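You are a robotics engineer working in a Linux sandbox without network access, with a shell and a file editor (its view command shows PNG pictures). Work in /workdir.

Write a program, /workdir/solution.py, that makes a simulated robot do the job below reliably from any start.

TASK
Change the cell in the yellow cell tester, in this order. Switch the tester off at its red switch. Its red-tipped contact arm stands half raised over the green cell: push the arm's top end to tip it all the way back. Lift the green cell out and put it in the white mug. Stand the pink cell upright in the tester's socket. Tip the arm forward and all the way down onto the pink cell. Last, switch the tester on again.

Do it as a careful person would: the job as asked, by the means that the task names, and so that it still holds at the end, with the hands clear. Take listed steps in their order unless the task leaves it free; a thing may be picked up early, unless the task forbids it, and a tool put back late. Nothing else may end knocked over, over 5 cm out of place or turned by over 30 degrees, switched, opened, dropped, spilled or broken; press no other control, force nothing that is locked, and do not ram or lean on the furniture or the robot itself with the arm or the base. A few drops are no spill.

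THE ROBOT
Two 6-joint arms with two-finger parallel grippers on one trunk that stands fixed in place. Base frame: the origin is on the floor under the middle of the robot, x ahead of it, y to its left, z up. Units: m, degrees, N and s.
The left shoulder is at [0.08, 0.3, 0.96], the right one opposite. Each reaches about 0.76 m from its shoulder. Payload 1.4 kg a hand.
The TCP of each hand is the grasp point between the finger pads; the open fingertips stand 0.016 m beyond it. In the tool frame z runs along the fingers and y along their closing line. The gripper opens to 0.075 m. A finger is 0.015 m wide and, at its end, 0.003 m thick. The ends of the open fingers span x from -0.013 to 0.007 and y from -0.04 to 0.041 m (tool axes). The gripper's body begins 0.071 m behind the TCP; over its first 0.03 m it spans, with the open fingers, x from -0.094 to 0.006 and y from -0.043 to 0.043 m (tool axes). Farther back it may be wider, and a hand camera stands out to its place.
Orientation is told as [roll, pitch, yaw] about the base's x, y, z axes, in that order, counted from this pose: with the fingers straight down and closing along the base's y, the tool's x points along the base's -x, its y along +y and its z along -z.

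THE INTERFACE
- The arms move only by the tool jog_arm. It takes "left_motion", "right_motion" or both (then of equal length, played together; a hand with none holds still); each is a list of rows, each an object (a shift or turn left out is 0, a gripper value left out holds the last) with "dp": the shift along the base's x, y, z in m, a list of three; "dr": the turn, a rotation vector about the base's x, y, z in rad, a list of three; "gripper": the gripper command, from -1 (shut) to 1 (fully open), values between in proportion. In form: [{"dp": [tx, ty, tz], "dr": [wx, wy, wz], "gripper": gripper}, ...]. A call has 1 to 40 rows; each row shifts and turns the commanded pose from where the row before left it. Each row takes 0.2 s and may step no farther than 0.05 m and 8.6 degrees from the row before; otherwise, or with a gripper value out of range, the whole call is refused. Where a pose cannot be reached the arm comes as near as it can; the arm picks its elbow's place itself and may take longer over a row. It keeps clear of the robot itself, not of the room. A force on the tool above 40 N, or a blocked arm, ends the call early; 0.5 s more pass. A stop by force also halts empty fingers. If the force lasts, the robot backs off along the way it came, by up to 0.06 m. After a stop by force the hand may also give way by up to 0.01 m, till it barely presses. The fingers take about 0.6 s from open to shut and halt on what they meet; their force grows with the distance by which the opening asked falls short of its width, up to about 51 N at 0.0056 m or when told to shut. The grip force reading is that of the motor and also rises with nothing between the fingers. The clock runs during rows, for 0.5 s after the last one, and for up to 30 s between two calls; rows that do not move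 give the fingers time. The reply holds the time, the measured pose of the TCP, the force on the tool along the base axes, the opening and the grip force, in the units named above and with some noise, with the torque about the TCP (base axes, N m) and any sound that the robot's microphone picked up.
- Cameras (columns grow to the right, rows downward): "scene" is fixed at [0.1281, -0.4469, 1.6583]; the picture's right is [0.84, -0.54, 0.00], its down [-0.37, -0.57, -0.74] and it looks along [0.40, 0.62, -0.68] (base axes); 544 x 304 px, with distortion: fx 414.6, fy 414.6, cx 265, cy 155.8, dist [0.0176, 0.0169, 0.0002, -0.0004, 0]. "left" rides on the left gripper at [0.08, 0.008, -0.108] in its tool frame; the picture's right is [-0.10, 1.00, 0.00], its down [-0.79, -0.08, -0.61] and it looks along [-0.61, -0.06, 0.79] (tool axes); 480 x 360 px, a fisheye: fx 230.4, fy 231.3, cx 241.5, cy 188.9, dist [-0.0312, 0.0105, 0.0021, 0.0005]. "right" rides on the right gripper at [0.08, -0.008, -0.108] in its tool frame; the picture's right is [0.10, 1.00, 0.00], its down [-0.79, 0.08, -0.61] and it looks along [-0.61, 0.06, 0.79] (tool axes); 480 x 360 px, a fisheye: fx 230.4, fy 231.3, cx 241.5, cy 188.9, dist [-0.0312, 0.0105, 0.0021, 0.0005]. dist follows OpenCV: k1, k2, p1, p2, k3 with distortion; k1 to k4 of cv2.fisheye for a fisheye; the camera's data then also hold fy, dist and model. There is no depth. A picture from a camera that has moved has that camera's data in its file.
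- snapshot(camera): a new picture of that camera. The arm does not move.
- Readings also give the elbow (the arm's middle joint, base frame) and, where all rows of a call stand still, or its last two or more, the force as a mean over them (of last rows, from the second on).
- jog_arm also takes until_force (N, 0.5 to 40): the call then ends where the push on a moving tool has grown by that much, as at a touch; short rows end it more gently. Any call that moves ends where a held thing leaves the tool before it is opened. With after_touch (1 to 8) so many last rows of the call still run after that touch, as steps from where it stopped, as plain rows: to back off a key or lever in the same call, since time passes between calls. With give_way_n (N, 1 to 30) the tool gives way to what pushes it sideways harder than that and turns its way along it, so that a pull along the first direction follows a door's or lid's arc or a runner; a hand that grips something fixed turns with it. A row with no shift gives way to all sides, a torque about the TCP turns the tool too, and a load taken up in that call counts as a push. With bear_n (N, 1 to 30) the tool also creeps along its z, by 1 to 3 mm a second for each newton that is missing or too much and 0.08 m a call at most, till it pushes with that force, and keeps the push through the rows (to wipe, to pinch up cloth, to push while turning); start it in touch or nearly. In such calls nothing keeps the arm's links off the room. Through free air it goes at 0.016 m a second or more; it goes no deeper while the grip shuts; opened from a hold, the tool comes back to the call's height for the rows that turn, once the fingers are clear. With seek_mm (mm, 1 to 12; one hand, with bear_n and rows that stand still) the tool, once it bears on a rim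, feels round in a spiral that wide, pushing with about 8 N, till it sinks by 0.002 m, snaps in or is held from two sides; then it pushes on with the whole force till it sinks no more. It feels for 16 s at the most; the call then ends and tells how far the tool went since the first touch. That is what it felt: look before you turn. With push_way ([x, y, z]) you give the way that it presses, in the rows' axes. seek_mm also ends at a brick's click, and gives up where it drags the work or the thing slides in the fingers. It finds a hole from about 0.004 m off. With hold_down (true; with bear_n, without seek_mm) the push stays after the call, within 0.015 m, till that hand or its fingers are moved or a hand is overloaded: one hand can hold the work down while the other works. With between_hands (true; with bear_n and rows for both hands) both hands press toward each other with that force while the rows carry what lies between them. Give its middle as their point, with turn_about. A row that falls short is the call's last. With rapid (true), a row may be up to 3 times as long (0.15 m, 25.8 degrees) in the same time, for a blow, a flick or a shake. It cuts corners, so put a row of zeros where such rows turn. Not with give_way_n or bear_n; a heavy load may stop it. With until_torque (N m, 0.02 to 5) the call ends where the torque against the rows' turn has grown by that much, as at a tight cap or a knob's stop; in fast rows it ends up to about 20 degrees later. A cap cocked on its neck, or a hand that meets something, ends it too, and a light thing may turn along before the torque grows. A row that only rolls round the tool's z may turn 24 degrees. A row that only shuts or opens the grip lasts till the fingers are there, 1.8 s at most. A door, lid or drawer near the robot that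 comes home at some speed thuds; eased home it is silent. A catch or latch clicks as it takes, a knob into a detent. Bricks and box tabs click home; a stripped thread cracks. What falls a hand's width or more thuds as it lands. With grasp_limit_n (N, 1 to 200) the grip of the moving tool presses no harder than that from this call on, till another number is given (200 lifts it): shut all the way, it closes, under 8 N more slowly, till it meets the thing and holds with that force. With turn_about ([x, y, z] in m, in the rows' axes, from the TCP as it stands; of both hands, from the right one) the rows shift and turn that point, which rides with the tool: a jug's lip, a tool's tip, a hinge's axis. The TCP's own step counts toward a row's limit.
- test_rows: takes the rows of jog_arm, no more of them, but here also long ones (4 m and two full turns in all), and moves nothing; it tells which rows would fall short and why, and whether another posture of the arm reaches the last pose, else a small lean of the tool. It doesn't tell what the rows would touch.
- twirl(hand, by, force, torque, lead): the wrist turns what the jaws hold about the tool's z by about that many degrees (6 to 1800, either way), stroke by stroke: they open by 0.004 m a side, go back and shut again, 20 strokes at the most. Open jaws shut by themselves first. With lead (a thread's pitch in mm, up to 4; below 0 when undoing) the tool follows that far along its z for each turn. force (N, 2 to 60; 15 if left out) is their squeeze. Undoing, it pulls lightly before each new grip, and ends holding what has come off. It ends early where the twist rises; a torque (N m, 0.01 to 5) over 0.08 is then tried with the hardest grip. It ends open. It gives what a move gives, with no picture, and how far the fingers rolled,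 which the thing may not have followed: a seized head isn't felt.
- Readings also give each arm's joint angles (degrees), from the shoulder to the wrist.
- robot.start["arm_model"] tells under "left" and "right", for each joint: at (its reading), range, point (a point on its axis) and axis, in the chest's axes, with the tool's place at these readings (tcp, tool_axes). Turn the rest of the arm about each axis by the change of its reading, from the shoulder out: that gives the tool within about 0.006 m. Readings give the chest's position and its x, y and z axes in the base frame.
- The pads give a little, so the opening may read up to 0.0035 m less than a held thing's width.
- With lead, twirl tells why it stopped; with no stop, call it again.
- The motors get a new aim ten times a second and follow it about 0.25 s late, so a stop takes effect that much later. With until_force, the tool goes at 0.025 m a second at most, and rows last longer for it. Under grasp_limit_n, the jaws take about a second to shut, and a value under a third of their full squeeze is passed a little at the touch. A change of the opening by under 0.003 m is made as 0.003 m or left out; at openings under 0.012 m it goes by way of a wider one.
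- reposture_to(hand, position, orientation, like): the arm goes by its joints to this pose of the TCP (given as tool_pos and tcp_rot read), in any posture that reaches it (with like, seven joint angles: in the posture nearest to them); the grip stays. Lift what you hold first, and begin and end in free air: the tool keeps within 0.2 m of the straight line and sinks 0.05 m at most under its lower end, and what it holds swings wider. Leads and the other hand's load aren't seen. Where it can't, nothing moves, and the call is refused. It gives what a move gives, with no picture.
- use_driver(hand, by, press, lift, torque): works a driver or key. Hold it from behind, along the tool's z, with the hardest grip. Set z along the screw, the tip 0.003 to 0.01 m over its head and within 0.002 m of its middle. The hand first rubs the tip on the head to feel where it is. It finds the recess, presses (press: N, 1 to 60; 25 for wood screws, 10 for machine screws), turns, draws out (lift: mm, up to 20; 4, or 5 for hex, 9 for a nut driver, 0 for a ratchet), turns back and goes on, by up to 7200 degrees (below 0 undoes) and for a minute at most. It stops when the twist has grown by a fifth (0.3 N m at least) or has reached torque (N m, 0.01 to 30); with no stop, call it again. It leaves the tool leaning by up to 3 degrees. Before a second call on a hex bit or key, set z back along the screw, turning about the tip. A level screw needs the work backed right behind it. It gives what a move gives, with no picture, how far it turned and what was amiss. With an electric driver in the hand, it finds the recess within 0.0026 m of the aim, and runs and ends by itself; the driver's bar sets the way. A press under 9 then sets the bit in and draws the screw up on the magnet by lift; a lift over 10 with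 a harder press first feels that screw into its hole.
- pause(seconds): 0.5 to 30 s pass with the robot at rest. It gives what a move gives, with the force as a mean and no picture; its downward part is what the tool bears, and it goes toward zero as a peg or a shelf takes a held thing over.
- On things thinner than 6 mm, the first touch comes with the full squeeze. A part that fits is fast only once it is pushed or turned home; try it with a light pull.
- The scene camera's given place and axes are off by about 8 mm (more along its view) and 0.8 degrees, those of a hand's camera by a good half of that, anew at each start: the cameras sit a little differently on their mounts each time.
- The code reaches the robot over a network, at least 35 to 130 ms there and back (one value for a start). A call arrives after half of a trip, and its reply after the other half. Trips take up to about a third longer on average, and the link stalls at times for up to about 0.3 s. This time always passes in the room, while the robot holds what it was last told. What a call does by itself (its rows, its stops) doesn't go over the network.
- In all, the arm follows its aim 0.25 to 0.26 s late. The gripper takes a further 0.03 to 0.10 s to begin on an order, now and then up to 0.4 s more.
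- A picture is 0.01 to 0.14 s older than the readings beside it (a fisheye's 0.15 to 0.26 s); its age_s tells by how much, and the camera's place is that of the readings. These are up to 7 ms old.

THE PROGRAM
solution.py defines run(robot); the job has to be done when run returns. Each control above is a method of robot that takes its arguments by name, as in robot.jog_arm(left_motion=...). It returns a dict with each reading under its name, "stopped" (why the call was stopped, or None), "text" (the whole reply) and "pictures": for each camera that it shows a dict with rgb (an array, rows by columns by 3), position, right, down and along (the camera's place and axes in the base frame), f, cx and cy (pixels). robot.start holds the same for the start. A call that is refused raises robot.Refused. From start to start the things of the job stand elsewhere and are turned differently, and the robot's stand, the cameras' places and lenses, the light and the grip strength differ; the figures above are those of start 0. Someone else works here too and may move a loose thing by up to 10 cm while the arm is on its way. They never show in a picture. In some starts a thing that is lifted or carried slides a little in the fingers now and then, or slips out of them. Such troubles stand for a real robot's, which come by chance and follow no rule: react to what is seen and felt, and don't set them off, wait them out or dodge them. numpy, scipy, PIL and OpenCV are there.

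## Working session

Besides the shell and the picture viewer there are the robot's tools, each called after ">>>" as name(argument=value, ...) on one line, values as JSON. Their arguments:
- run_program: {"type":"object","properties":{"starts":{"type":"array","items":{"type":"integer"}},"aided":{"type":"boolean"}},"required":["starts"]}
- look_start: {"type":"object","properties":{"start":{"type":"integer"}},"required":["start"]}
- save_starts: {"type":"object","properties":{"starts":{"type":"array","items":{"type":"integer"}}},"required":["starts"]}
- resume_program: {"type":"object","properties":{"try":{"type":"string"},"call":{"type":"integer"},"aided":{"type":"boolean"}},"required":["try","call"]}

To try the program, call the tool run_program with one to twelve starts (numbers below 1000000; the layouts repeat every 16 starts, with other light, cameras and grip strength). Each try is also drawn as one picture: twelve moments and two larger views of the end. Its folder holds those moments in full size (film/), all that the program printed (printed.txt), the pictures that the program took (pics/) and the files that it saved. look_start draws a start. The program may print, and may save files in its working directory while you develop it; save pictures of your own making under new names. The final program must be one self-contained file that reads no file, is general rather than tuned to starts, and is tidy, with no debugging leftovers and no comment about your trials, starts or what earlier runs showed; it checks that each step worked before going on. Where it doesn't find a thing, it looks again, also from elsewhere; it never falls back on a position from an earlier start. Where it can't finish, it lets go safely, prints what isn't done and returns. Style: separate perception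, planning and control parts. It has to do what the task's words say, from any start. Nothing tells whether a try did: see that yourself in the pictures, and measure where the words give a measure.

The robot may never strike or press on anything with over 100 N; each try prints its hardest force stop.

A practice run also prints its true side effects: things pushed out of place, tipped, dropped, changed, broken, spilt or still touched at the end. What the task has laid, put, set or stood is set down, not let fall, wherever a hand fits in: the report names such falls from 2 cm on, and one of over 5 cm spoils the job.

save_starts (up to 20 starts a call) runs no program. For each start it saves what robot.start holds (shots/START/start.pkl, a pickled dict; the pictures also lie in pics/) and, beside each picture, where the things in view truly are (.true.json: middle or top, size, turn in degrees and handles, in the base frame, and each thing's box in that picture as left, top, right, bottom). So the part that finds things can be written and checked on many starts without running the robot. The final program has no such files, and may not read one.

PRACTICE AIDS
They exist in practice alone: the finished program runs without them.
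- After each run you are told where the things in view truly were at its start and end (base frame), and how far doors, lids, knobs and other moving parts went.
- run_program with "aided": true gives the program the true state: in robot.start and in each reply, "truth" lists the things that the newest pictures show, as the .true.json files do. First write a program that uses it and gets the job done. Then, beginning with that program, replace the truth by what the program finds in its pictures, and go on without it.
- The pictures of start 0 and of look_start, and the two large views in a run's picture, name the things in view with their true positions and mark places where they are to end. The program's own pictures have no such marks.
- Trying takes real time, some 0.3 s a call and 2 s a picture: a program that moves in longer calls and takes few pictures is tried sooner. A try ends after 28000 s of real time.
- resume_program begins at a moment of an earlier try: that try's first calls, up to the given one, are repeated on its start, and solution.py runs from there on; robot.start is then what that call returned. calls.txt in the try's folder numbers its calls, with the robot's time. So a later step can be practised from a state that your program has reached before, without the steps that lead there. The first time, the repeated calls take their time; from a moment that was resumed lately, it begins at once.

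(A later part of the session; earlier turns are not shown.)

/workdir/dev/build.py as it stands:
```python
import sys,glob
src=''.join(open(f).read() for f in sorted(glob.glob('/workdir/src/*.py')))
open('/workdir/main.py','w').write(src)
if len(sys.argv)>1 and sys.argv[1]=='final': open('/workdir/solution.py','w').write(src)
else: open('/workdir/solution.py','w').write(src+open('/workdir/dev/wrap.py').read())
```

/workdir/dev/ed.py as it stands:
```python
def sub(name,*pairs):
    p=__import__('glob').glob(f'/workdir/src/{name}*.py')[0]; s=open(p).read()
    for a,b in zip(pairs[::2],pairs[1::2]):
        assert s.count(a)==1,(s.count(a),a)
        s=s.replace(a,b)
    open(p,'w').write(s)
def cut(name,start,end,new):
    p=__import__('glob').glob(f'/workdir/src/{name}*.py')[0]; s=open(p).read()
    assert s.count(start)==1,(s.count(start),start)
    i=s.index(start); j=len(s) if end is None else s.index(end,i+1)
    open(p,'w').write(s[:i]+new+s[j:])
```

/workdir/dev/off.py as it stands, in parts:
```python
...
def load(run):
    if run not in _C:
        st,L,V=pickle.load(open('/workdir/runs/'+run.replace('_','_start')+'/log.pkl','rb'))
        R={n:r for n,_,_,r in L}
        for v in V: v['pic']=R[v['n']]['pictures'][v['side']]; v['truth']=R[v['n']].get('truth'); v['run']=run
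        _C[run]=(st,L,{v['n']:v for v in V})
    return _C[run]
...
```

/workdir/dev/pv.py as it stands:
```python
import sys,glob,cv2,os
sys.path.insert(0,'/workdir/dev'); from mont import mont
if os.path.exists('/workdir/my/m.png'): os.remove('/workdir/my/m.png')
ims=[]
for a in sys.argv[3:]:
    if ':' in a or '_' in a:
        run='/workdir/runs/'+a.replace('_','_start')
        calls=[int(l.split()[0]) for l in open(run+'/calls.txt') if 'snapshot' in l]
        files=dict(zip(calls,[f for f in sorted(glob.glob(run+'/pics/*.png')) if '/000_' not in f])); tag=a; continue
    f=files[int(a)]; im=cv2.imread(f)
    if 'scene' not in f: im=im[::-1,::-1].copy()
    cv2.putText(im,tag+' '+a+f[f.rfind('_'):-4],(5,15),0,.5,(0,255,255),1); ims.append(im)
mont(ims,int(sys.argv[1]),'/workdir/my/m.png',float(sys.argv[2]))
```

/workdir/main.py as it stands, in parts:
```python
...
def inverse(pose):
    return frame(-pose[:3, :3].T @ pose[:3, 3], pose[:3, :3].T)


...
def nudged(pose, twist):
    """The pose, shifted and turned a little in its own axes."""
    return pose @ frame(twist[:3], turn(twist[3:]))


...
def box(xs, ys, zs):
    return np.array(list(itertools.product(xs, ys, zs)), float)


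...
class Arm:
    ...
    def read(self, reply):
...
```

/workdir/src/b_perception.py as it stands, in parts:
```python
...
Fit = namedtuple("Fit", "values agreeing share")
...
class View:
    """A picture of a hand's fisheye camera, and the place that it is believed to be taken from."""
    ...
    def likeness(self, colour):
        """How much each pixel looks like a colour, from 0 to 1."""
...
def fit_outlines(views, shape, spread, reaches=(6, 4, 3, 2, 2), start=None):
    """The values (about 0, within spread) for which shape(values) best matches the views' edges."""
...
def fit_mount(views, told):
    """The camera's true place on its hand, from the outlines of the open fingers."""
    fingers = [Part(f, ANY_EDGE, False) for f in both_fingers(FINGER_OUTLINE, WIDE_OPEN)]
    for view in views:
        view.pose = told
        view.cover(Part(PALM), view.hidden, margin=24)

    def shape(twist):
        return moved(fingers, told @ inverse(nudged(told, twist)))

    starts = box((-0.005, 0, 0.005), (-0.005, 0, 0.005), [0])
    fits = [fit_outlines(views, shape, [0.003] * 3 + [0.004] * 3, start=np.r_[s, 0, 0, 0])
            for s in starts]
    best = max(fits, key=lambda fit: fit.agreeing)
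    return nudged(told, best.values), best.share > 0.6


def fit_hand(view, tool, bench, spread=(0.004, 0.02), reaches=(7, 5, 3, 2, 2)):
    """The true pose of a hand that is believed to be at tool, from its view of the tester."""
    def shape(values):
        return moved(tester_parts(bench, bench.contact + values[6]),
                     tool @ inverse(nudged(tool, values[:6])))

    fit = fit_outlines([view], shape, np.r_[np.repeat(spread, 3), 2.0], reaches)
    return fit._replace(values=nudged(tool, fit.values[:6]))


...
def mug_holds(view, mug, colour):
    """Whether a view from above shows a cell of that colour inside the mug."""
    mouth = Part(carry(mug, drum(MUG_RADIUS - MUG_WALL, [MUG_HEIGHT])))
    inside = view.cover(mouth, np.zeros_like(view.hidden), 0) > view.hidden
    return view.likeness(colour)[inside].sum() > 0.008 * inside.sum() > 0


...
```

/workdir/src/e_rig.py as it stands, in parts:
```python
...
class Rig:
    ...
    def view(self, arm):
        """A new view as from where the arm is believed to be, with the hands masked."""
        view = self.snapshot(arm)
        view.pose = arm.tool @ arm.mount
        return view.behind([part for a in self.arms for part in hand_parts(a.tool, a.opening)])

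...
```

```bash
cd /workdir && python3 - <<'EOF'
exec(open('dev/ed.py').read())
cut('b_','    starts = box((-0.005, 0, 0.005), (-0.005, 0, 0.005), [0])','def fit_hand','''    spread, best = np.array([0.004, 0.004, 0.008]), Fit(np.zeros(6), 0, 0)
    starts = box(*[np.arange(-3, 4) * 0.005] * 2, np.arange(-3, 4) * 0.009)
    for start in sorted(starts, key=lambda s: np.linalg.norm(s / spread)):
        fit = fit_outlines(views, shape, np.r_[spread, [0.004] * 3], (8, 6, 4, 3, 2, 2),
                           np.r_[start, 0, 0, 0])
        best = max(best, fit, key=worth)
        if best.share > 0.84:
            break
    return nudged(told, best.values), best.share > 0.72


''')
EOF
python3 dev/build.py
cat > dev/t22.py <<'EOF'
exec(open('/workdir/dev/off.py').read())
D=pickle.load(open('my/mounts.pkl','rb'))
for (run,side),(pics,T) in D.items():
    views=[View(p) for p in pics]; told=inverse(T)@views[0].pose
    t=time.time(); m,ok=fit_mount(views,told); tw=inverse(told)@m
    print(run[9:],side[0],int(ok),tw[:3,3]*1e3,round(time.time()-t,1),end='; ')
EOF
python3 dev/t22.py | sed 's/  */ /g; s/\[ /[/g'; echo; grep -H inmug runs/010*/trace.txt runs/009*/trace.txt | cut -c6-; grep -c "look . 0 0.00" runs/010*/trace.txt
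```

```text
1 l 1 [-0.3 -1.6 1.2] 0.0; 1 r 1 [-2.1 0.5 -0.8] 0.0; 10 l 1 [1.1 2.1 1.3] 0.0; 10 r 1 [4.1 -0.3 0.8] 0.0; 2 l 1 [-1. -0.1 -2. ] 0.0; 2 r 1 [0.6 -1.1 8.3] 0.0; 7 l 1 [2.6 0.8 -5.7] 0.0; 7 r 1 [-0.7 -0.2 0.2] 0.0; 10 l 1 [1.2 2.1 1.3] 0.0; 10 r 1 [4.1 -0.3 0.8] 0.0; 3 l 1 [-0.3 3.2 -0. ] 0.0; 3 r 1 [-1.6 4.1 0.2] 0.0; 11 l 1 [-3.6 -1.2 6.2] 0.0; 11 r 1 [2.7 0.4 0.8] 0.0; 12 l 1 [0.5 0.6 0.7] 0.0; 12 r 1 [1.5 -3.9 -1.5] 0.0; 13 l 1 [4.3 1.7 -0.7] 0.0; 13 r 1 [3.2 1.2 0.2] 0.0; 14 l 1 [-2.8 -1.5 -4.4] 0.0; 14 r 1 [5.8 4.6 -2.9] 0.2; 15 l 1 [-1.8 -1.8 -0.4] 0.0; 15 r 1 [-0.1 0.2 -1.7] 0.0; 16 l 1 [-4.2 -0.4 2.2] 0.0; 16 r 1 [4. -1. -5.4] 0.0; 17 l 1 [0.8 -3.7 11.5] 0.0; 17 r 1 [1. -4.3 1.3] 0.0; 4 l 1 [-5.2 -1.2 0.9] 0.0; 4 r 1 [1. -3.8 3. ] 0.0; 5 l 1 [5.3 -1.6 5.6] 0.0; 5 r 1 [-1.7 -5. -0.2] 0.0; 6 l 1 [0.7 0.4 -4.7] 0.0; 6 r 1 [3. -0.3 -3.2] 0.0; 8 l 1 [-0.2 0.2 5.7] 0.0; 8 r 1 [1.5 4.4 -3.9] 0.0; 9 l 1 [-1.1 -0. -3.5] 0.0; 9 r 1 [-2.1 2.5 5.2] 0.0; 1000 l 1 [-1. -4.1 -1.3] 0.0; 1000 r 1 [-3.3 0.3 -2.2] 0.0; 10009 l 1 [-1.8 1.8 5.9] 0.0; 10009 r 1 [-3. -0.9 -6.7] 0.0; 11010 l 1 [4.8 0. 8.6] 0.1; 11010 r 1 [-4.2 -1.8 7.2] 0.0; 12011 l 1 [3. 1.8 -4.5] 0.0; 12011 r 1 [2. -0.4 -0.8] 0.0; 2001 l 1 [0.2 5.7 2.3] 0.0; 2001 r 1 [-3.3 1.9 3.7] 0.0; 3002 l 1 [5.2 -1.9 5.7] 0.0; 3002 r 1 [11.8 0.7 -2.7] 0.8; 4003 l 1 [2.5 -2.7 0.5] 0.0; 4003 r 1 [-2.5 -1.9 -17.6] 0.1; 5004 l 1 [0.7 -1.1 -4.9] 0.0; 5004 r 1 [-2.3 0.4 -5.6] 0.0; 6005 l 1 [-2.4 -1.1 -0.1] 0.0; 6005 r 1 [3. -2.1 -6.4] 0.0; 7006 l 1 [-0.7 -2. -6.3] 0.0; 7006 r 1 [-0.1 2.2 6.6] 0.0; 8007 l 1 [-5.3 1. 9.1] 0.1; 8007 r 1 [-2.6 -3.5 0.4] 0.0; 9008 l 1 [-1.6 -0.5 -6.7] 0.0; 9008 r 1 [7.4 -3.5 -4.5] 0.2; 
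010_start1000/trace.txt:[46] inmug True 8637 0.008
010_start10009/trace.txt:[48] inmug True 8217 0.078
010_start11010/trace.txt:[56] inmug True 9519 0.035
010_start12011/trace.txt:[52] inmug True 8834 0.075
010_start2001/trace.txt:[54] inmug True 8875 0.085
010_start5004/trace.txt:[47] inmug True 8823 0.074
010_start6005/trace.txt:[52] inmug True 8675 0.065
010_start7006/trace.txt:[50] inmug True 8746 0.071
010_start8007/trace.txt:[51] inmug True 9114 0.095
010_start9008/trace.txt:[47] inmug True 9278 0.088
runs/010_start1000/trace.txt:1
runs/010_start10009/trace.txt:0
runs/010_start11010/trace.txt:0
runs/010_start12011/trace.txt:1
runs/010_start2001/trace.txt:0
runs/010_start3002/trace.txt:0
runs/010_start4003/trace.txt:0
runs/010_start5004/trace.txt:1
runs/010_start6005/trace.txt:0
runs/010_start7006/trace.txt:1
runs/010_start8007/trace.txt:0
runs/010_start9008/trace.txt:1
```

```bash
cd /workdir && grep -H "look . 0 0.00" runs/010*/trace.txt | cut -c6-90; python3 dev/pv.py 3 1 010_1000 46 010_11010 56 010_12011 52 010_5004 47 010_2001 54 010_8007 51
```

```text
010_start1000/trace.txt:[46] look r 0 0.00 [0. 0. 0.] 0.0 | switch=-0.0 arm=100.0 c60
010_start12011/trace.txt:[52] look r 0 0.00 [0. 0. 0.] 0.0 | switch=-0.0 arm=100.0 c6
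010_start5004/trace.txt:[47] look r 0 0.00 [0. 0. 0.] 0.0 | switch=-0.0 arm=100.0 c61
010_start7006/trace.txt:[50] look r 0 0.00 [0. 0. 0.] 0.0 | switch=-0.0 arm=100.0 c62
010_start9008/trace.txt:[47] look r 0 0.00 [0. 0. 0.] 0.0 | switch=-0.0 arm=99.9 c622
```

View /workdir/my/m.png

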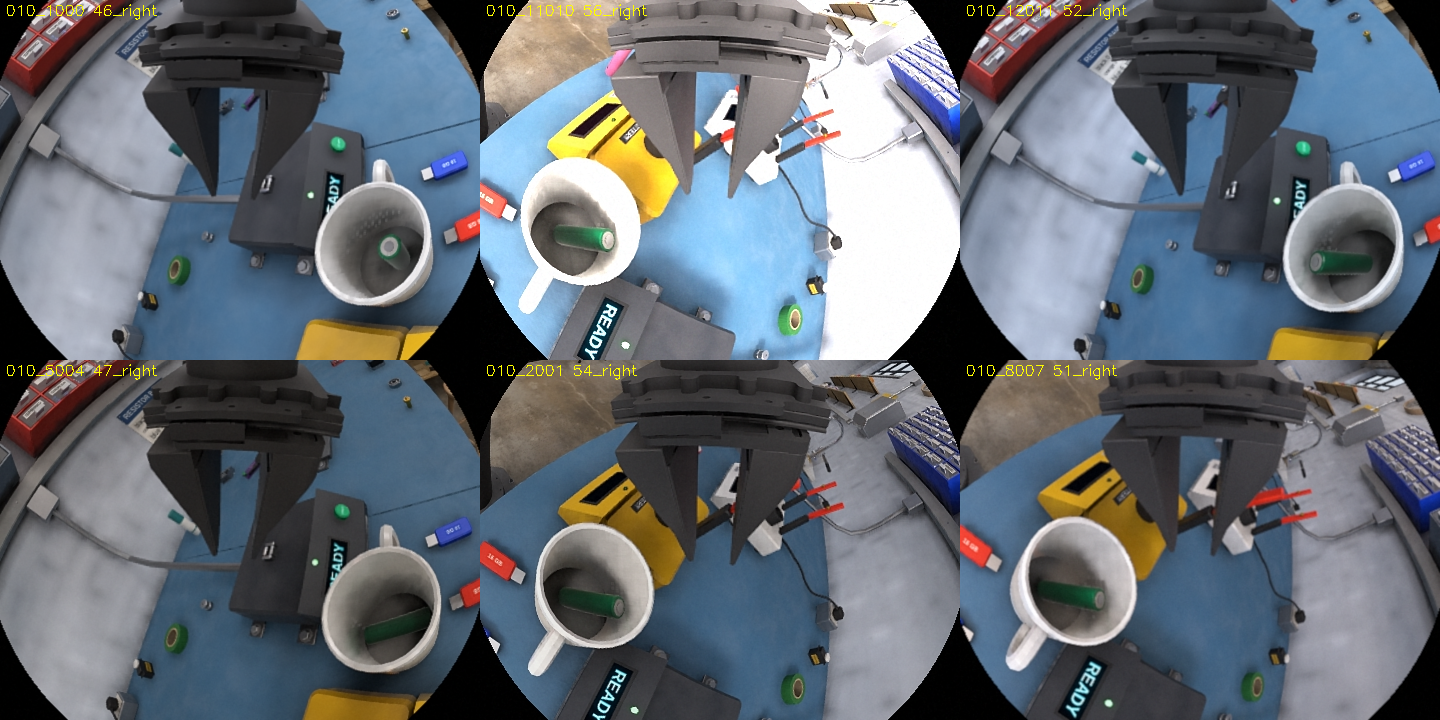

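```bash
cd /workdir && python3 - <<'EOF'
exec(open('dev/ed.py').read())
sub('b_','    return view.likeness(colour)[inside].sum() > 0.008 * inside.sum() > 0','    return view.likeness(colour)[inside].sum() > 12')
EOF
python3 dev/build.py; cat dev/trouble.py
```

```text
import sys,glob,pickle,numpy as np
from scipy.spatial.transform import Rotation
np.set_printoptions(precision=1,suppress=True,linewidth=200)
for d in sorted(sum([glob.glob(f'/workdir/runs/{a}*') for a in sys.argv[1:]],[])):
    try: st,L,V=pickle.load(open(d+'/log.pkl','rb'))
    except Exception: continue
    prev={};out=[];rel={}
    for n,name,k,r in L:
        if name=='snapshot' or 'truth' not in r: continue
        cells=[t for t in r['truth'] if t['name']=='lithium cell']
        cur={t['name']:(np.array(t['centre']),t.get('yaw',0)) for t in r['truth'] if t['name'] in('blank mug','cell tester')}
        for key,(c,y) in cur.items():
            if key in prev and (np.linalg.norm(c-prev[key][0])>.0019 or abs(y-prev[key][1])>2): out.append(f"{n}:{key[-6:]} {(c-prev[key][0])*1e3} {y-prev[key][1]:.0f}")
        prev.update(cur)
        for s in('left','right'):
            if .012<r[s+'_opening']<.019 and cells:
                p=np.array(r[s+'_tool_pos']); R=Rotation.from_euler('xyz',r[s+'_tcp_rot'],degrees=True).as_matrix()
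                c=min(cells,key=lambda t:np.linalg.norm(t['centre']-p)); v=(c['centre']-p)@R
                if np.linalg.norm(v)<.06:
                    if s in rel and np.linalg.norm(v-rel[s])>.007: out.append(f"{n}:slide {s} {(v-rel[s])*1e3}")
                    rel[s]=v
            else: rel.pop(s,None)
        for key in r:
            if key=='heard' and r[key]!='click': out.append(f"{n}:{r[key]}")
    print(d.split('/')[-1],*out)
```

>>> run_program(starts=[3002,4003,20012,21013,22014,23015,24016,25017,26018,27019,28020,29021])

```text
start 3002: the program ran to its end; ended at 286 s after 127 calls; force stops 0; side effects: none; picture: runs/011_start3002/film.png
truly, at the start (base frame, m): cell tester power switch middle [0.606, 0.111, 0.914], turned to 44.0 degrees (shut 0.0, open 44.0); cell tester contact arm middle [0.694, 0.07, 1.004], turned to 44.9 degrees (shut 0.0, open 100.0); lithium cell middle [0.68, 0.07, 0.943], turned 0.0 degrees; blank mug middle [0.665, -0.078, 0.907], turned 0.0 degrees; lithium cell middle [0.575, 0.345, 0.893], turned -86.0 degrees; cell tester socket top [0.68, 0.07, 0.91], turned -90.0 degrees; lithium cell middle [0.6, 0.26, 0.893], turned 0.0 degrees; brass nozzle middle [0.59, -0.4, 0.869], turned 0.0 degrees; memory stick middle [0.606, -0.149, 0.864], turned -80.0 degrees; ball bearing middle [0.59, -0.5, 0.865], turned 0.0 degrees; memory stick middle [0.587, -0.085, 0.864], turned -74.0 degrees; cell charger power switch middle [0.737, 0.344, 0.905], turned to -0.0 degrees (shut 0.0, open 44.0); file dock start button middle [0.724, -0.184, 0.9], slid to -0.0 (shut 0.0, open 0.004); cell tester middle [0.657, 0.07, 0.918], turned -90.0 degrees; unprogrammed circuit board middle [0.61, 0.58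, 0.866], turned -83.0 degrees; electronics bench second drawer middle [0.692, 0.12, 0.746], slid to 0.0 (shut 0.0, open 0.34)
truly, at the end (base frame, m): cell tester power switch middle [0.607, 0.112, 0.914], turned to 44.0 degrees (shut 0.0, open 44.0); cell tester contact arm middle [0.686, 0.07, 0.982], turned to 0.3 degrees (shut 0.0, open 100.0); blank mug middle [0.664, -0.078, 0.907], turned -1.0 degrees; lithium cell middle [0.68, 0.07, 0.943], turned -113.0 degrees; cell tester socket top [0.681, 0.07, 0.91], turned -91.0 degrees; lithium cell middle [0.6, 0.26, 0.893], turned 0.0 degrees; memory stick middle [0.606, -0.149, 0.864], turned -80.0 degrees; brass nozzle middle [0.59, -0.4, 0.869], turned 0.0 degrees; memory stick middle [0.587, -0.085, 0.864], turned -74.0 degrees; file dock start button middle [0.724, -0.184, 0.9], slid to -0.0 (shut 0.0, open 0.004); cell tester middle [0.658, 0.07, 0.918], turned -91.0 degrees; ball bearing middle [0.59, -0.5, 0.865], turned 0.0 degrees; cell charger power switch middle [0.737, 0.344, 0.905], turned to -0.0 degrees (shut 0.0, open 44.0); coil winder bobbin middle [0.83, -0.356, 0.97], turned to -0.0 degrees (shut 0.0, open 360.0); cell charger middle [0.807, 0.3, 0.918], turned -90.0 degrees; unprogrammed circuit board middle [0.61, 0.58, 0.866], turned -83.0 degrees
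truly, parts that move: cell tester power switch turns from 0 (shut) to 44 (open) degrees: 44 at the start, 0 to 44 on the way, 44 at the end; cell tester contact arm turns from 0 (shut) to 100 (open) degrees: 44.9 at the start, 0.1 to 100 on the way, 0.3 at the end; cell charger power switch turns from 0 (shut) to 44 (open) degrees: -0 at the start, -0 to -0 on the way, -0 at the end; file dock start button slides from 0 (shut) to 4 (open) mm: -0 at the start, -0 to -0 on the way, -0 at the end; electronics bench second drawer slides from 0 (shut) to 340 (open) mm: 0 at the start, 0 to 0 on the way, 0 at the end; electronics bench third drawer slides from 0 (shut) to 340 (open) mm: 0 at the start, 0 to 0 on the way, 0 at the end; coil winder bobbin turns from 0 (shut) to 360 (open) degrees: -0 at the start, -0 to -0 on the way, -0 at the end; cell charger right contact arm turns from 0 (shut) to 100 (open) degrees: 100 at the start, 100 to 100 on the way, 100 at the end

start 4003: the program ran to its end; ended at 250 s after 121 calls; force stops 0; side effects: none; picture: runs/011_start4003/film.png
truly, at the start (base frame, m): cell tester power switch middle [0.556, 0.011, 0.914], turned to 44.0 degrees (shut 0.0, open 44.0); cell tester contact arm middle [0.644, -0.03, 1.004], turned to 44.9 degrees (shut 0.0, open 100.0); lithium cell middle [0.63, -0.03, 0.943], turned 0.0 degrees; blank mug middle [0.615, -0.178, 0.907], turned 0.0 degrees; lithium cell middle [0.607, 0.082, 0.893], turned 119.0 degrees; cell tester socket top [0.63, -0.03, 0.91], turned -90.0 degrees; memory stick middle [0.556, -0.249, 0.864], turned -80.0 degrees; memory stick middle [0.537, -0.185, 0.864], turned -74.0 degrees; lithium cell middle [0.55, 0.16, 0.893], turned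 0.0 degrees; brass nozzle middle [0.54, -0.5, 0.869], turned 0.0 degrees; unprogrammed circuit board middle [0.56, 0.48, 0.866], turned -83.0 degrees; file dock start button middle [0.674, -0.284, 0.9], slid to -0.0 (shut 0.0, open 0.004); cell charger power switch middle [0.687, 0.244, 0.905], turned to -0.0 degrees (shut 0.0, open 44.0); programming jig start button middle [0.679, 0.41, 0.9], slid to -0.0 (shut 0.0, open 0.004); pasted circuit board middle [0.56, 0.58, 0.866], turned -90.0 degrees; ball bearing middle [0.54, -0.6, 0.865], turned 0.0 degrees
truly, at the end (base frame, m): cell tester power switch middle [0.557, 0.011, 0.914], turned to 44.0 degrees (shut 0.0, open 44.0); cell tester contact arm middle [0.636, -0.03, 0.982], turned to 0.3 degrees (shut 0.0, open 100.0); lithium cell middle [0.614, -0.159, 0.873], turned 108.0 degrees; blank mug middle [0.615, -0.178, 0.907], turned 0.0 degrees; lithium cell middle [0.632, -0.032, 0.943], turned 111.0 degrees; cell tester socket top [0.631, -0.03, 0.91], turned -91.0 degrees; lithium cell middle [0.55, 0.16, 0.893], turned 0.0 degrees; memory stick middle [0.556, -0.249, 0.864], turned -80.0 degrees; memory stick middle [0.537, -0.185, 0.864], turned -74.0 degrees; file dock start button middle [0.674, -0.284, 0.9], slid to -0.0 (shut 0.0, open 0.004); cell charger power switch middle [0.687, 0.244, 0.905], turned to -0.0 degrees (shut 0.0, open 44.0); brass nozzle middle [0.54, -0.5, 0.869], turned 0.0 degrees; cell tester middle [0.608, -0.03, 0.918], turned -91.0 degrees; unprogrammed circuit board middle [0.56, 0.48, 0.866], turned -83.0 degrees; programming jig start button middle [0.679, 0.41, 0.9], slid to -0.0 (shut 0.0, open 0.004); cell charger middle [0.757, 0.2, 0.918], turned -90.0 degrees
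truly, parts that move: cell tester power switch turns from 0 (shut) to 44 (open) degrees: 44 at the start, -0 to 44 on the way, 44 at the end; cell tester contact arm turns from 0 (shut) to 100 (open) degrees: 44.9 at the start, 0.1 to 100 on the way, 0.3 at the end; file dock start button slides from 0 (shut) to 4 (open) mm: -0 at the start, -0 to -0 on the way, -0 at the end; cell charger power switch turns from 0 (shut) to 44 (open) degrees: -0 at the start, -0 to -0 on the way, -0 at the end; programming jig start button slides from 0 (shut) to 4 (open) mm: -0 at the start, -0 to -0 on the way, -0 at the end; electronics bench second drawer slides from 0 (shut) to 340 (open) mm: 0 at the start, 0 to 0 on the way, 0 at the end; cell charger right contact arm turns from 0 (shut) to 100 (open) degrees: 100 at the start, 100 to 100 on the way, 100 at the end; cell charger left contact arm turns from 0 (shut) to 100 (open) degrees: 100 at the start, 100 to 100 on the way, 100 at the end

start 20012: the program ran to its end; ended at 264 s after 120 calls; force stops 0; side effects: none; picture: runs/011_start20012/film.png
truly, at the start (base frame, m): cell tester power switch middle [0.556, 0.011, 0.914], turned to 44.0 degrees (shut 0.0, open 44.0); cell tester contact arm middle [0.644, -0.03, 1.004], turned to 44.9 degrees (shut 0.0, open 100.0); lithium cell middle [0.63, -0.03, 0.943], turned 0.0 degrees; blank mug middle [0.615, -0.178, 0.907], turned 0.0 degrees; lithium cell middle [0.54, 0.244, 0.893], turned 36.0 degrees; cell tester socket top [0.63, -0.03, 0.91], turned -90.0 degrees; memory stick middle [0.556, -0.249, 0.864], turned -80.0 degrees; memory stick middle [0.537, -0.185, 0.864], turned -74.0 degrees; lithium cell middle [0.55, 0.16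, 0.893], turned 0.0 degrees; unprogrammed circuit board middle [0.56, 0.48, 0.866], turned -83.0 degrees; brass nozzle middle [0.54, -0.5, 0.869], turned 0.0 degrees; cell charger power switch middle [0.687, 0.244, 0.905], turned to -0.0 degrees (shut 0.0, open 44.0); programming jig start button middle [0.679, 0.41, 0.9], slid to -0.0 (shut 0.0, open 0.004); pasted circuit board middle [0.56, 0.58, 0.866], turned -90.0 degrees; ball bearing middle [0.54, -0.6, 0.865], turned 0.0 degrees; cell tester middle [0.607, -0.03, 0.918], turned -90.0 degrees
truly, at the end (base frame, m): cell tester power switch middle [0.553, 0.01, 0.914], turned to 44.0 degrees (shut 0.0, open 44.0); cell tester contact arm middle [0.634, -0.028, 0.982], turned to 0.3 degrees (shut 0.0, open 100.0); lithium cell middle [0.624, -0.157, 0.896], turned 7.0 degrees; blank mug middle [0.615, -0.178, 0.907], turned 0.0 degrees; lithium cell middle [0.631, -0.029, 0.943], turned 15.0 degrees; cell tester socket top [0.629, -0.029, 0.91], turned -88.0 degrees; lithium cell middle [0.55, 0.16, 0.893], turned 0.0 degrees; memory stick middle [0.556, -0.249, 0.864], turned -80.0 degrees; memory stick middle [0.537, -0.185, 0.864], turned -74.0 degrees; file dock start button middle [0.674, -0.284, 0.9], slid to -0.0 (shut 0.0, open 0.004); cell charger power switch middle [0.687, 0.244, 0.905], turned to -0.0 degrees (shut 0.0, open 44.0); cell tester middle [0.606, -0.029, 0.918], turned -88.0 degrees; brass nozzle middle [0.54, -0.5, 0.869], turned 0.0 degrees; unprogrammed circuit board middle [0.56, 0.48, 0.866], turned -83.0 degrees; programming jig start button middle [0.679, 0.41, 0.9], slid to -0.0 (shut 0.0, open 0.004); cell charger middle [0.757, 0.2, 0.918], turned -90.0 degrees
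truly, parts that move: cell tester power switch turns from 0 (shut) to 44 (open) degrees: 44 at the start, -0 to 44 on the way, 44 at the end; cell tester contact arm turns from 0 (shut) to 100 (open) degrees: 44.9 at the start, 0.1 to 100 on the way, 0.3 at the end; cell charger power switch turns from 0 (shut) to 44 (open) degrees: -0 at the start, -0 to -0 on the way, -0 at the end; programming jig start button slides from 0 (shut) to 4 (open) mm: -0 at the start, -0 to -0 on the way, -0 at the end; cell charger left contact arm turns from 0 (shut) to 100 (open) degrees: 100 at the start, 100 to 100 on the way, 100 at the end; file dock start button slides from 0 (shut) to 4 (open) mm: -0 at the start, -0 to -0 on the way, -0 at the end; electronics bench second drawer slides from 0 (shut) to 340 (open) mm: 0 at the start, 0 to 0 on the way, 0 at the end; cell charger right contact arm turns from 0 (shut) to 100 (open) degrees: 100 at the start, 100 to 100 on the way, 100 at the end

start 21013: the program ran to its end; ended at 258 s after 126 calls; force stops 0; side effects: none; picture: runs/011_start21013/film.png
truly, at the start (base frame, m): cell tester power switch middle [0.556, 0.011, 0.914], turned to 44.0 degrees (shut 0.0, open 44.0); cell tester contact arm middle [0.644, -0.03, 1.004], turned to 44.9 degrees (shut 0.0, open 100.0); lithium cell middle [0.63, -0.03, 0.943], turned 0.0 degrees; blank mug middle [0.615, -0.178, 0.907], turned 0.0 degrees; lithium cell middle [0.596, 0.26, 0.893], turned 113.0 degrees; cell tester socket top [0.63, -0.03, 0.91], turned -90.0 degrees; memory stick middle [0.556, -0.249, 0.864], turned -80.0 degrees; memory stick middle [0.537, -0.185, 0.864], turned -74.0 degrees; lithium cell middle [0.55, 0.16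, 0.893], turned 0.0 degrees; unprogrammed circuit board middle [0.56, 0.48, 0.866], turned -83.0 degrees; brass nozzle middle [0.54, -0.5, 0.869], turned 0.0 degrees; cell charger power switch middle [0.687, 0.244, 0.905], turned to -0.0 degrees (shut 0.0, open 44.0); programming jig start button middle [0.679, 0.41, 0.9], slid to -0.0 (shut 0.0, open 0.004); pasted circuit board middle [0.56, 0.58, 0.866], turned -90.0 degrees; ball bearing middle [0.54, -0.6, 0.865], turned 0.0 degrees; cell tester middle [0.607, -0.03, 0.918], turned -90.0 degrees
truly, at the end (base frame, m): cell tester power switch middle [0.555, 0.011, 0.914], turned to 44.0 degrees (shut 0.0, open 44.0); cell tester contact arm middle [0.635, -0.03, 0.982], turned to 0.3 degrees (shut 0.0, open 100.0); blank mug middle [0.615, -0.178, 0.907], turned -1.0 degrees; lithium cell middle [0.631, -0.03, 0.943], turned 89.0 degrees; cell tester socket top [0.63, -0.03, 0.91], turned -90.0 degrees; lithium cell middle [0.55, 0.16, 0.893], turned 0.0 degrees; memory stick middle [0.537, -0.185, 0.864], turned -74.0 degrees; memory stick middle [0.556, -0.249, 0.864], turned -80.0 degrees; cell charger power switch middle [0.687, 0.244, 0.905], turned to -0.0 degrees (shut 0.0, open 44.0); file dock start button middle [0.674, -0.284, 0.9], slid to -0.0 (shut 0.0, open 0.004); unprogrammed circuit board middle [0.56, 0.48, 0.866], turned -83.0 degrees; programming jig start button middle [0.679, 0.41, 0.9], slid to -0.0 (shut 0.0, open 0.004); cell tester middle [0.607, -0.03, 0.918], turned -90.0 degrees; brass nozzle middle [0.54, -0.5, 0.869], turned 0.0 degrees; cell charger middle [0.757, 0.2, 0.918], turned -90.0 degrees; cell charger left contact arm middle [0.828, 0.245, 1.014], turned to 100.0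 degrees (shut 0.0, open 100.0)
truly, parts that move: cell tester power switch turns from 0 (shut) to 44 (open) degrees: 44 at the start, -0 to 44 on the way, 44 at the end; cell tester contact arm turns from 0 (shut) to 100 (open) degrees: 44.9 at the start, 0.1 to 100 on the way, 0.3 at the end; cell charger power switch turns from 0 (shut) to 44 (open) degrees: -0 at the start, -0 to -0 on the way, -0 at the end; programming jig start button slides from 0 (shut) to 4 (open) mm: -0 at the start, -0 to -0 on the way, -0 at the end; cell charger left contact arm turns from 0 (shut) to 100 (open) degrees: 100 at the start, 100 to 100 on the way, 100 at the end; file dock start button slides from 0 (shut) to 4 (open) mm: -0 at the start, -0 to -0 on the way, -0 at the end; electronics bench second drawer slides from 0 (shut) to 340 (open) mm: 0 at the start, 0 to 0 on the way, 0 at the end; cell charger right contact arm turns from 0 (shut) to 100 (open) degrees: 100 at the start, 100 to 100 on the way, 100 at the end

start 22014: the program ran to its end; ended at 262 s after 119 calls; force stops 0; side effects: none; picture: runs/011_start22014/film.png
truly, at the start (base frame, m): cell tester power switch middle [0.556, 0.011, 0.914], turned to 44.0 degrees (shut 0.0, open 44.0); cell tester contact arm middle [0.644, -0.03, 1.004], turned to 44.9 degrees (shut 0.0, open 100.0); lithium cell middle [0.63, -0.03, 0.943], turned 0.0 degrees; blank mug middle [0.615, -0.178, 0.907], turned 0.0 degrees; lithium cell middle [0.545, 0.233, 0.893], turned 170.0 degrees; cell tester socket top [0.63, -0.03, 0.91], turned -90.0 degrees; memory stick middle [0.556, -0.249, 0.864], turned -80.0 degrees; memory stick middle [0.537, -0.185, 0.864], turned -74.0 degrees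; lithium cell middle [0.55, 0.16, 0.893], turned 0.0 degrees; brass nozzle middle [0.54, -0.5, 0.869], turned 0.0 degrees; unprogrammed circuit board middle [0.56, 0.48, 0.866], turned -83.0 degrees; file dock start button middle [0.674, -0.284, 0.9], slid to -0.0 (shut 0.0, open 0.004); cell charger power switch middle [0.687, 0.244, 0.905], turned to -0.0 degrees (shut 0.0, open 44.0); programming jig start button middle [0.679, 0.41, 0.9], slid to -0.0 (shut 0.0, open 0.004); pasted circuit board middle [0.56, 0.58, 0.866], turned -90.0 degrees; ball bearing middle [0.54, -0.6, 0.865], turned 0.0 degrees
truly, at the end (base frame, m): cell tester power switch middle [0.556, 0.011, 0.914], turned to 44.0 degrees (shut 0.0, open 44.0); cell tester contact arm middle [0.635, -0.03, 0.982], turned to 0.3 degrees (shut 0.0, open 100.0); lithium cell middle [0.623, -0.156, 0.896], turned 3.0 degrees; blank mug middle [0.615, -0.178, 0.907], turned 0.0 degrees; lithium cell middle [0.63, -0.031, 0.943], turned 148.0 degrees; cell tester socket top [0.63, -0.03, 0.91], turned -90.0 degrees; lithium cell middle [0.55, 0.16, 0.893], turned 0.0 degrees; memory stick middle [0.537, -0.185, 0.864], turned -74.0 degrees; memory stick middle [0.556, -0.249, 0.864], turned -80.0 degrees; file dock start button middle [0.674, -0.284, 0.9], slid to -0.0 (shut 0.0, open 0.004); cell charger power switch middle [0.687, 0.244, 0.905], turned to -0.0 degrees (shut 0.0, open 44.0); unprogrammed circuit board middle [0.56, 0.48, 0.866], turned -83.0 degrees; cell tester middle [0.607, -0.03, 0.918], turned -90.0 degrees; brass nozzle middle [0.54, -0.5, 0.869], turned 0.0 degrees; cell charger middle [0.757, 0.2, 0.918], turned -90.0 degrees; cell charger left contact arm middle [0.828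, 0.245, 1.014], turned to 100.0 degrees (shut 0.0, open 100.0)
truly, parts that move: cell tester power switch turns from 0 (shut) to 44 (open) degrees: 44 at the start, 0 to 44 on the way, 44 at the end; cell tester contact arm turns from 0 (shut) to 100 (open) degrees: 44.9 at the start, 0.1 to 100 on the way, 0.3 at the end; file dock start button slides from 0 (shut) to 4 (open) mm: -0 at the start, -0 to -0 on the way, -0 at the end; cell charger power switch turns from 0 (shut) to 44 (open) degrees: -0 at the start, -0 to -0 on the way, -0 at the end; programming jig start button slides from 0 (shut) to 4 (open) mm: -0 at the start, -0 to -0 on the way, -0 at the end; electronics bench second drawer slides from 0 (shut) to 340 (open) mm: 0 at the start, 0 to 0 on the way, 0 at the end; cell charger right contact arm turns from 0 (shut) to 100 (open) degrees: 100 at the start, 100 to 100 on the way, 100 at the end; cell charger left contact arm turns from 0 (shut) to 100 (open) degrees: 100 at the start, 100 to 100 on the way, 100 at the end

start 23015: the program ran to its end; ended at 253 s after 124 calls; force stops 0; side effects: none; picture: runs/011_start23015/film.png
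truly, at the start (base frame, m): cell tester power switch middle [0.556, 0.061, 0.914], turned to 44.0 degrees (shut 0.0, open 44.0); cell tester contact arm middle [0.644, 0.02, 1.004], turned to 44.9 degrees (shut 0.0, open 100.0); lithium cell middle [0.63, 0.02, 0.943], turned 0.0 degrees; blank mug middle [0.615, -0.128, 0.907], turned 0.0 degrees; lithium cell middle [0.578, 0.143, 0.893], turned 174.0 degrees; cell tester socket top [0.63, 0.02, 0.91], turned -90.0 degrees; lithium cell middle [0.55, 0.21, 0.893], turned 0.0 degrees; memory stick middle [0.556, -0.199, 0.864], turned -80.0 degrees; memory stick middle [0.537, -0.135, 0.864], turned -74.0 degrees; unprogrammed circuit board middle [0.56, 0.53, 0.866], turned -83.0 degrees; file dock start button middle [0.674, -0.234, 0.9], slid to -0.0 (shut 0.0, open 0.004); cell charger power switch middle [0.687, 0.294, 0.905], turned to -0.0 degrees (shut 0.0, open 44.0); ball bearing middle [0.54, -0.55, 0.865], turned 0.0 degrees; programming jig start button middle [0.679, 0.46, 0.9], slid to -0.0 (shut 0.0, open 0.004); cell tester middle [0.607, 0.02, 0.918], turned -90.0 degrees; electronics bench second drawer middle [0.642, 0.07, 0.746], slid to 0.0 (shut 0.0, open 0.34)
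truly, at the end (base frame, m): cell tester power switch middle [0.556, 0.061, 0.914], turned to 44.0 degrees (shut 0.0, open 44.0); cell tester contact arm middle [0.635, 0.02, 0.982], turned to 0.3 degrees (shut 0.0, open 100.0); lithium cell middle [0.623, -0.105, 0.896], turned 2.0 degrees; blank mug middle [0.614, -0.128, 0.907], turned -1.0 degrees; lithium cell middle [0.632, 0.019, 0.943], turned 164.0 degrees; cell tester socket top [0.631, 0.02, 0.91], turned -90.0 degrees; lithium cell middle [0.55, 0.21, 0.893], turned 0.0 degrees; memory stick middle [0.556, -0.199, 0.864], turned -80.0 degrees; memory stick middle [0.537, -0.135, 0.864], turned -74.0 degrees; file dock start button middle [0.674, -0.234, 0.9], slid to -0.0 (shut 0.0, open 0.004); cell charger power switch middle [0.687, 0.294, 0.905], turned to -0.0 degrees (shut 0.0, open 44.0); brass nozzle middle [0.54, -0.45, 0.869], turned 0.0 degrees; cell tester middle [0.608, 0.02, 0.918], turned -90.0 degrees; programming jig start button middle [0.679, 0.46, 0.9], slid to -0.0 (shut 0.0, open 0.004); unprogrammed circuit board middle [0.56, 0.53, 0.866], turned -83.0 degrees; cell charger middle [0.757, 0.25, 0.918], turned -90.0 degrees
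truly, parts that move: cell tester power switch turns from 0 (shut) to 44 (open) degrees: 44 at the start, 0 to 44 on the way, 44 at the end; cell tester contact arm turns from 0 (shut) to 100 (open) degrees: 44.9 at the start, 0.1 to 100 on the way, 0.3 at the end; file dock start button slides from 0 (shut) to 4 (open) mm: -0 at the start, -0 to -0 on the way, -0 at the end; cell charger power switch turns from 0 (shut) to 44 (open) degrees: -0 at the start, -0 to -0 on the way, -0 at the end; programming jig start button slides from 0 (shut) to 4 (open) mm: -0 at the start, -0 to -0 on the way, -0 at the end; electronics bench second drawer slides from 0 (shut) to 340 (open) mm: 0 at the start, 0 to 0 on the way, 0 at the end; cell charger right contact arm turns from 0 (shut) to 100 (open) degrees: 100 at the start, 100 to 100 on the way, 100 at the end; cell charger left contact arm turns from 0 (shut) to 100 (open) degrees: 100 at the start, 100 to 100 on the way, 100 at the end

start 24016: the program ran to its end; ended at 257 s after 121 calls; force stops 0; side effects: none; picture: runs/011_start24016/film.png
truly, at the start (base frame, m): cell tester power switch middle [0.556, 0.011, 0.914], turned to 44.0 degrees (shut 0.0, open 44.0); cell tester contact arm middle [0.644, -0.03, 1.004], turned to 44.9 degrees (shut 0.0, open 100.0); lithium cell middle [0.63, -0.03, 0.943], turned 0.0 degrees; blank mug middle [0.615, -0.178, 0.907], turned 0.0 degrees; lithium cell middle [0.504, 0.202, 0.893], turned -34.0 degrees; cell tester socket top [0.63, -0.03, 0.91], turned -90.0 degrees; memory stick middle [0.556, -0.249, 0.864], turned -80.0 degrees; memory stick middle [0.537, -0.185, 0.864], turned -74.0 degrees; lithium cell middle [0.55, 0.16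, 0.893], turned 0.0 degrees; unprogrammed circuit board middle [0.56, 0.48, 0.866], turned -83.0 degrees; brass nozzle middle [0.54, -0.5, 0.869], turned 0.0 degrees; cell charger power switch middle [0.687, 0.244, 0.905], turned to -0.0 degrees (shut 0.0, open 44.0); programming jig start button middle [0.679, 0.41, 0.9], slid to -0.0 (shut 0.0, open 0.004); pasted circuit board middle [0.56, 0.58, 0.866], turned -90.0 degrees; ball bearing middle [0.54, -0.6, 0.865], turned 0.0 degrees; cell tester middle [0.607, -0.03, 0.918], turned -90.0 degrees
truly, at the end (base frame, m): cell tester power switch middle [0.555, 0.01, 0.914], turned to 44.0 degrees (shut 0.0, open 44.0); cell tester contact arm middle [0.635, -0.029, 0.982], turned to 0.3 degrees (shut 0.0, open 100.0); lithium cell middle [0.624, -0.158, 0.896], turned -4.0 degrees; blank mug middle [0.615, -0.178, 0.907], turned 0.0 degrees; lithium cell middle [0.63, -0.031, 0.943], turned -51.0 degrees; cell tester socket top [0.63, -0.029, 0.91], turned -89.0 degrees; lithium cell middle [0.55, 0.16, 0.893], turned 0.0 degrees; memory stick middle [0.556, -0.249, 0.864], turned -80.0 degrees; memory stick middle [0.537, -0.185, 0.864], turned -74.0 degrees; file dock start button middle [0.674, -0.284, 0.9], slid to -0.0 (shut 0.0, open 0.004); cell charger power switch middle [0.687, 0.244, 0.905], turned to -0.0 degrees (shut 0.0, open 44.0); unprogrammed circuit board middle [0.56, 0.48, 0.866], turned -83.0 degrees; programming jig start button middle [0.679, 0.41, 0.9], slid to -0.0 (shut 0.0, open 0.004); cell tester middle [0.607, -0.03, 0.918], turned -89.0 degrees; brass nozzle middle [0.54, -0.5, 0.869], turned 0.0 degrees; cell charger middle [0.757, 0.2, 0.918], turned -90.0 degrees
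truly, parts that move: cell tester power switch turns from 0 (shut) to 44 (open) degrees: 44 at the start, -0 to 44 on the way, 44 at the end; cell tester contact arm turns from 0 (shut) to 100 (open) degrees: 44.9 at the start, 0.1 to 100 on the way, 0.3 at the end; cell charger power switch turns from 0 (shut) to 44 (open) degrees: -0 at the start, -0 to -0 on the way, -0 at the end; programming jig start button slides from 0 (shut) to 4 (open) mm: -0 at the start, -0 to -0 on the way, -0 at the end; cell charger left contact arm turns from 0 (shut) to 100 (open) degrees: 100 at the start, 100 to 100 on the way, 100 at the end; file dock start button slides from 0 (shut) to 4 (open) mm: -0 at the start, -0 to -0 on the way, -0 at the end; electronics bench second drawer slides from 0 (shut) to 340 (open) mm: 0 at the start, 0 to 0 on the way, 0 at the end; cell charger right contact arm turns from 0 (shut) to 100 (open) degrees: 100 at the start, 100 to 100 on the way, 100 at the end

start 25017: the program ran to its end; ended at 260 s after 129 calls; force stops 0; side effects: none; picture: runs/011_start25017/film.png
truly, at the start (base frame, m): cell tester power switch middle [0.556, 0.061, 0.914], turned to 44.0 degrees (shut 0.0, open 44.0); cell tester contact arm middle [0.644, 0.02, 1.004], turned to 44.9 degrees (shut 0.0, open 100.0); lithium cell middle [0.63, 0.02, 0.943], turned 0.0 degrees; blank mug middle [0.615, -0.128, 0.907], turned 0.0 degrees; lithium cell middle [0.493, 0.153, 0.893], turned 8.0 degrees; cell tester socket top [0.63, 0.02, 0.91], turned -90.0 degrees; lithium cell middle [0.55, 0.21, 0.893], turned 0.0 degrees; memory stick middle [0.556, -0.199, 0.864], turned -80.0 degrees; memory stick middle [0.537, -0.135, 0.864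], turned -74.0 degrees; unprogrammed circuit board middle [0.56, 0.53, 0.866], turned -83.0 degrees; ball bearing middle [0.54, -0.55, 0.865], turned 0.0 degrees; cell charger power switch middle [0.687, 0.294, 0.905], turned to -0.0 degrees (shut 0.0, open 44.0); programming jig start button middle [0.679, 0.46, 0.9], slid to -0.0 (shut 0.0, open 0.004); cell tester middle [0.607, 0.02, 0.918], turned -90.0 degrees; electronics bench second drawer middle [0.642, 0.07, 0.746], slid to 0.0 (shut 0.0, open 0.34); pasted circuit board middle [0.56, 0.63, 0.866], turned -90.0 degrees
truly, at the end (base frame, m): cell tester power switch middle [0.557, 0.061, 0.914], turned to 44.0 degrees (shut 0.0, open 44.0); cell tester contact arm middle [0.636, 0.02, 0.982], turned to 0.3 degrees (shut 0.0, open 100.0); lithium cell middle [0.623, -0.105, 0.896], turned 7.0 degrees; blank mug middle [0.615, -0.128, 0.907], turned 0.0 degrees; lithium cell middle [0.632, 0.021, 0.943], turned 0.0 degrees; cell tester socket top [0.631, 0.02, 0.91], turned -90.0 degrees; lithium cell middle [0.55, 0.21, 0.893], turned 0.0 degrees; memory stick middle [0.556, -0.199, 0.864], turned -80.0 degrees; memory stick middle [0.537, -0.135, 0.864], turned -74.0 degrees; file dock start button middle [0.674, -0.234, 0.9], slid to -0.0 (shut 0.0, open 0.004); brass nozzle middle [0.54, -0.45, 0.869], turned 0.0 degrees; cell charger power switch middle [0.687, 0.294, 0.905], turned to -0.0 degrees (shut 0.0, open 44.0); cell tester middle [0.608, 0.02, 0.918], turned -90.0 degrees; programming jig start button middle [0.679, 0.46, 0.9], slid to -0.0 (shut 0.0, open 0.004); unprogrammed circuit board middle [0.56, 0.53, 0.866], turned -83.0 degrees; ball bearing middle [0.54, -0.55, 0.865], turned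 0.0 degrees
truly, parts that move: cell tester power switch turns from 0 (shut) to 44 (open) degrees: 44 at the start, 0 to 44 on the way, 44 at the end; cell tester contact arm turns from 0 (shut) to 100 (open) degrees: 44.9 at the start, 0.1 to 100 on the way, 0.3 at the end; cell charger power switch turns from 0 (shut) to 44 (open) degrees: -0 at the start, -0 to -0 on the way, -0 at the end; programming jig start button slides from 0 (shut) to 4 (open) mm: -0 at the start, -0 to -0 on the way, -0 at the end; electronics bench second drawer slides from 0 (shut) to 340 (open) mm: 0 at the start, 0 to 0 on the way, 0 at the end; electronics bench third drawer slides from 0 (shut) to 340 (open) mm: 0 at the start, 0 to 0 on the way, 0 at the end; coil winder bobbin turns from 0 (shut) to 360 (open) degrees: -0 at the start, -0 to -0 on the way, -0 at the end; file dock start button slides from 0 (shut) to 4 (open) mm: -0 at the start, -0 to -0 on the way, -0 at the end

start 26018: the program ran to its end; ended at 256 s after 124 calls; force stops 0; side effects: none; picture: runs/011_start26018/film.png
truly, at the start (base frame, m): cell tester power switch middle [0.556, 0.011, 0.914], turned to 44.0 degrees (shut 0.0, open 44.0); cell tester contact arm middle [0.644, -0.03, 1.004], turned to 44.9 degrees (shut 0.0, open 100.0); lithium cell middle [0.63, -0.03, 0.943], turned 0.0 degrees; blank mug middle [0.615, -0.178, 0.907], turned 0.0 degrees; lithium cell middle [0.507, 0.056, 0.893], turned -45.0 degrees; cell tester socket top [0.63, -0.03, 0.91], turned -90.0 degrees; memory stick middle [0.556, -0.249, 0.864], turned -80.0 degrees; memory stick middle [0.537, -0.185, 0.864], turned -74.0 degrees; lithium cell middle [0.55, 0.16, 0.893], turned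 0.0 degrees; unprogrammed circuit board middle [0.56, 0.48, 0.866], turned -83.0 degrees; brass nozzle middle [0.54, -0.5, 0.869], turned 0.0 degrees; file dock start button middle [0.674, -0.284, 0.9], slid to -0.0 (shut 0.0, open 0.004); cell charger power switch middle [0.687, 0.244, 0.905], turned to -0.0 degrees (shut 0.0, open 44.0); programming jig start button middle [0.679, 0.41, 0.9], slid to -0.0 (shut 0.0, open 0.004); pasted circuit board middle [0.56, 0.58, 0.866], turned -90.0 degrees; ball bearing middle [0.54, -0.6, 0.865], turned 0.0 degrees
truly, at the end (base frame, m): cell tester power switch middle [0.557, 0.011, 0.914], turned to 44.0 degrees (shut 0.0, open 44.0); cell tester contact arm middle [0.635, -0.03, 0.982], turned to 0.3 degrees (shut 0.0, open 100.0); blank mug middle [0.615, -0.178, 0.907], turned 0.0 degrees; lithium cell middle [0.632, -0.029, 0.943], turned -56.0 degrees; cell tester socket top [0.631, -0.03, 0.91], turned -90.0 degrees; lithium cell middle [0.55, 0.16, 0.893], turned 0.0 degrees; memory stick middle [0.556, -0.249, 0.864], turned -80.0 degrees; memory stick middle [0.537, -0.185, 0.864], turned -74.0 degrees; file dock start button middle [0.674, -0.284, 0.9], slid to -0.0 (shut 0.0, open 0.004); cell charger power switch middle [0.687, 0.244, 0.905], turned to -0.0 degrees (shut 0.0, open 44.0); unprogrammed circuit board middle [0.56, 0.48, 0.866], turned -83.0 degrees; programming jig start button middle [0.679, 0.41, 0.9], slid to -0.0 (shut 0.0, open 0.004); cell tester middle [0.608, -0.03, 0.918], turned -90.0 degrees; brass nozzle middle [0.54, -0.5, 0.869], turned 0.0 degrees; cell charger middle [0.757, 0.2, 0.918], turned -90.0 degrees; cell charger left contact arm middle [0.828, 0.245, 1.014], turned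 to 100.0 degrees (shut 0.0, open 100.0)
truly, parts that move: cell tester power switch turns from 0 (shut) to 44 (open) degrees: 44 at the start, -0 to 44 on the way, 44 at the end; cell tester contact arm turns from 0 (shut) to 100 (open) degrees: 44.9 at the start, 0.1 to 100 on the way, 0.3 at the end; file dock start button slides from 0 (shut) to 4 (open) mm: -0 at the start, -0 to -0 on the way, -0 at the end; cell charger power switch turns from 0 (shut) to 44 (open) degrees: -0 at the start, -0 to -0 on the way, -0 at the end; programming jig start button slides from 0 (shut) to 4 (open) mm: -0 at the start, -0 to -0 on the way, -0 at the end; electronics bench second drawer slides from 0 (shut) to 340 (open) mm: 0 at the start, 0 to 0 on the way, 0 at the end; cell charger right contact arm turns from 0 (shut) to 100 (open) degrees: 100 at the start, 100 to 100 on the way, 100 at the end; cell charger left contact arm turns from 0 (shut) to 100 (open) degrees: 100 at the start, 100 to 100 on the way, 100 at the end

start 27019: the program ran to its end; ended at 277 s after 132 calls; force stops 0; side effects: none; picture: runs/011_start27019/film.png
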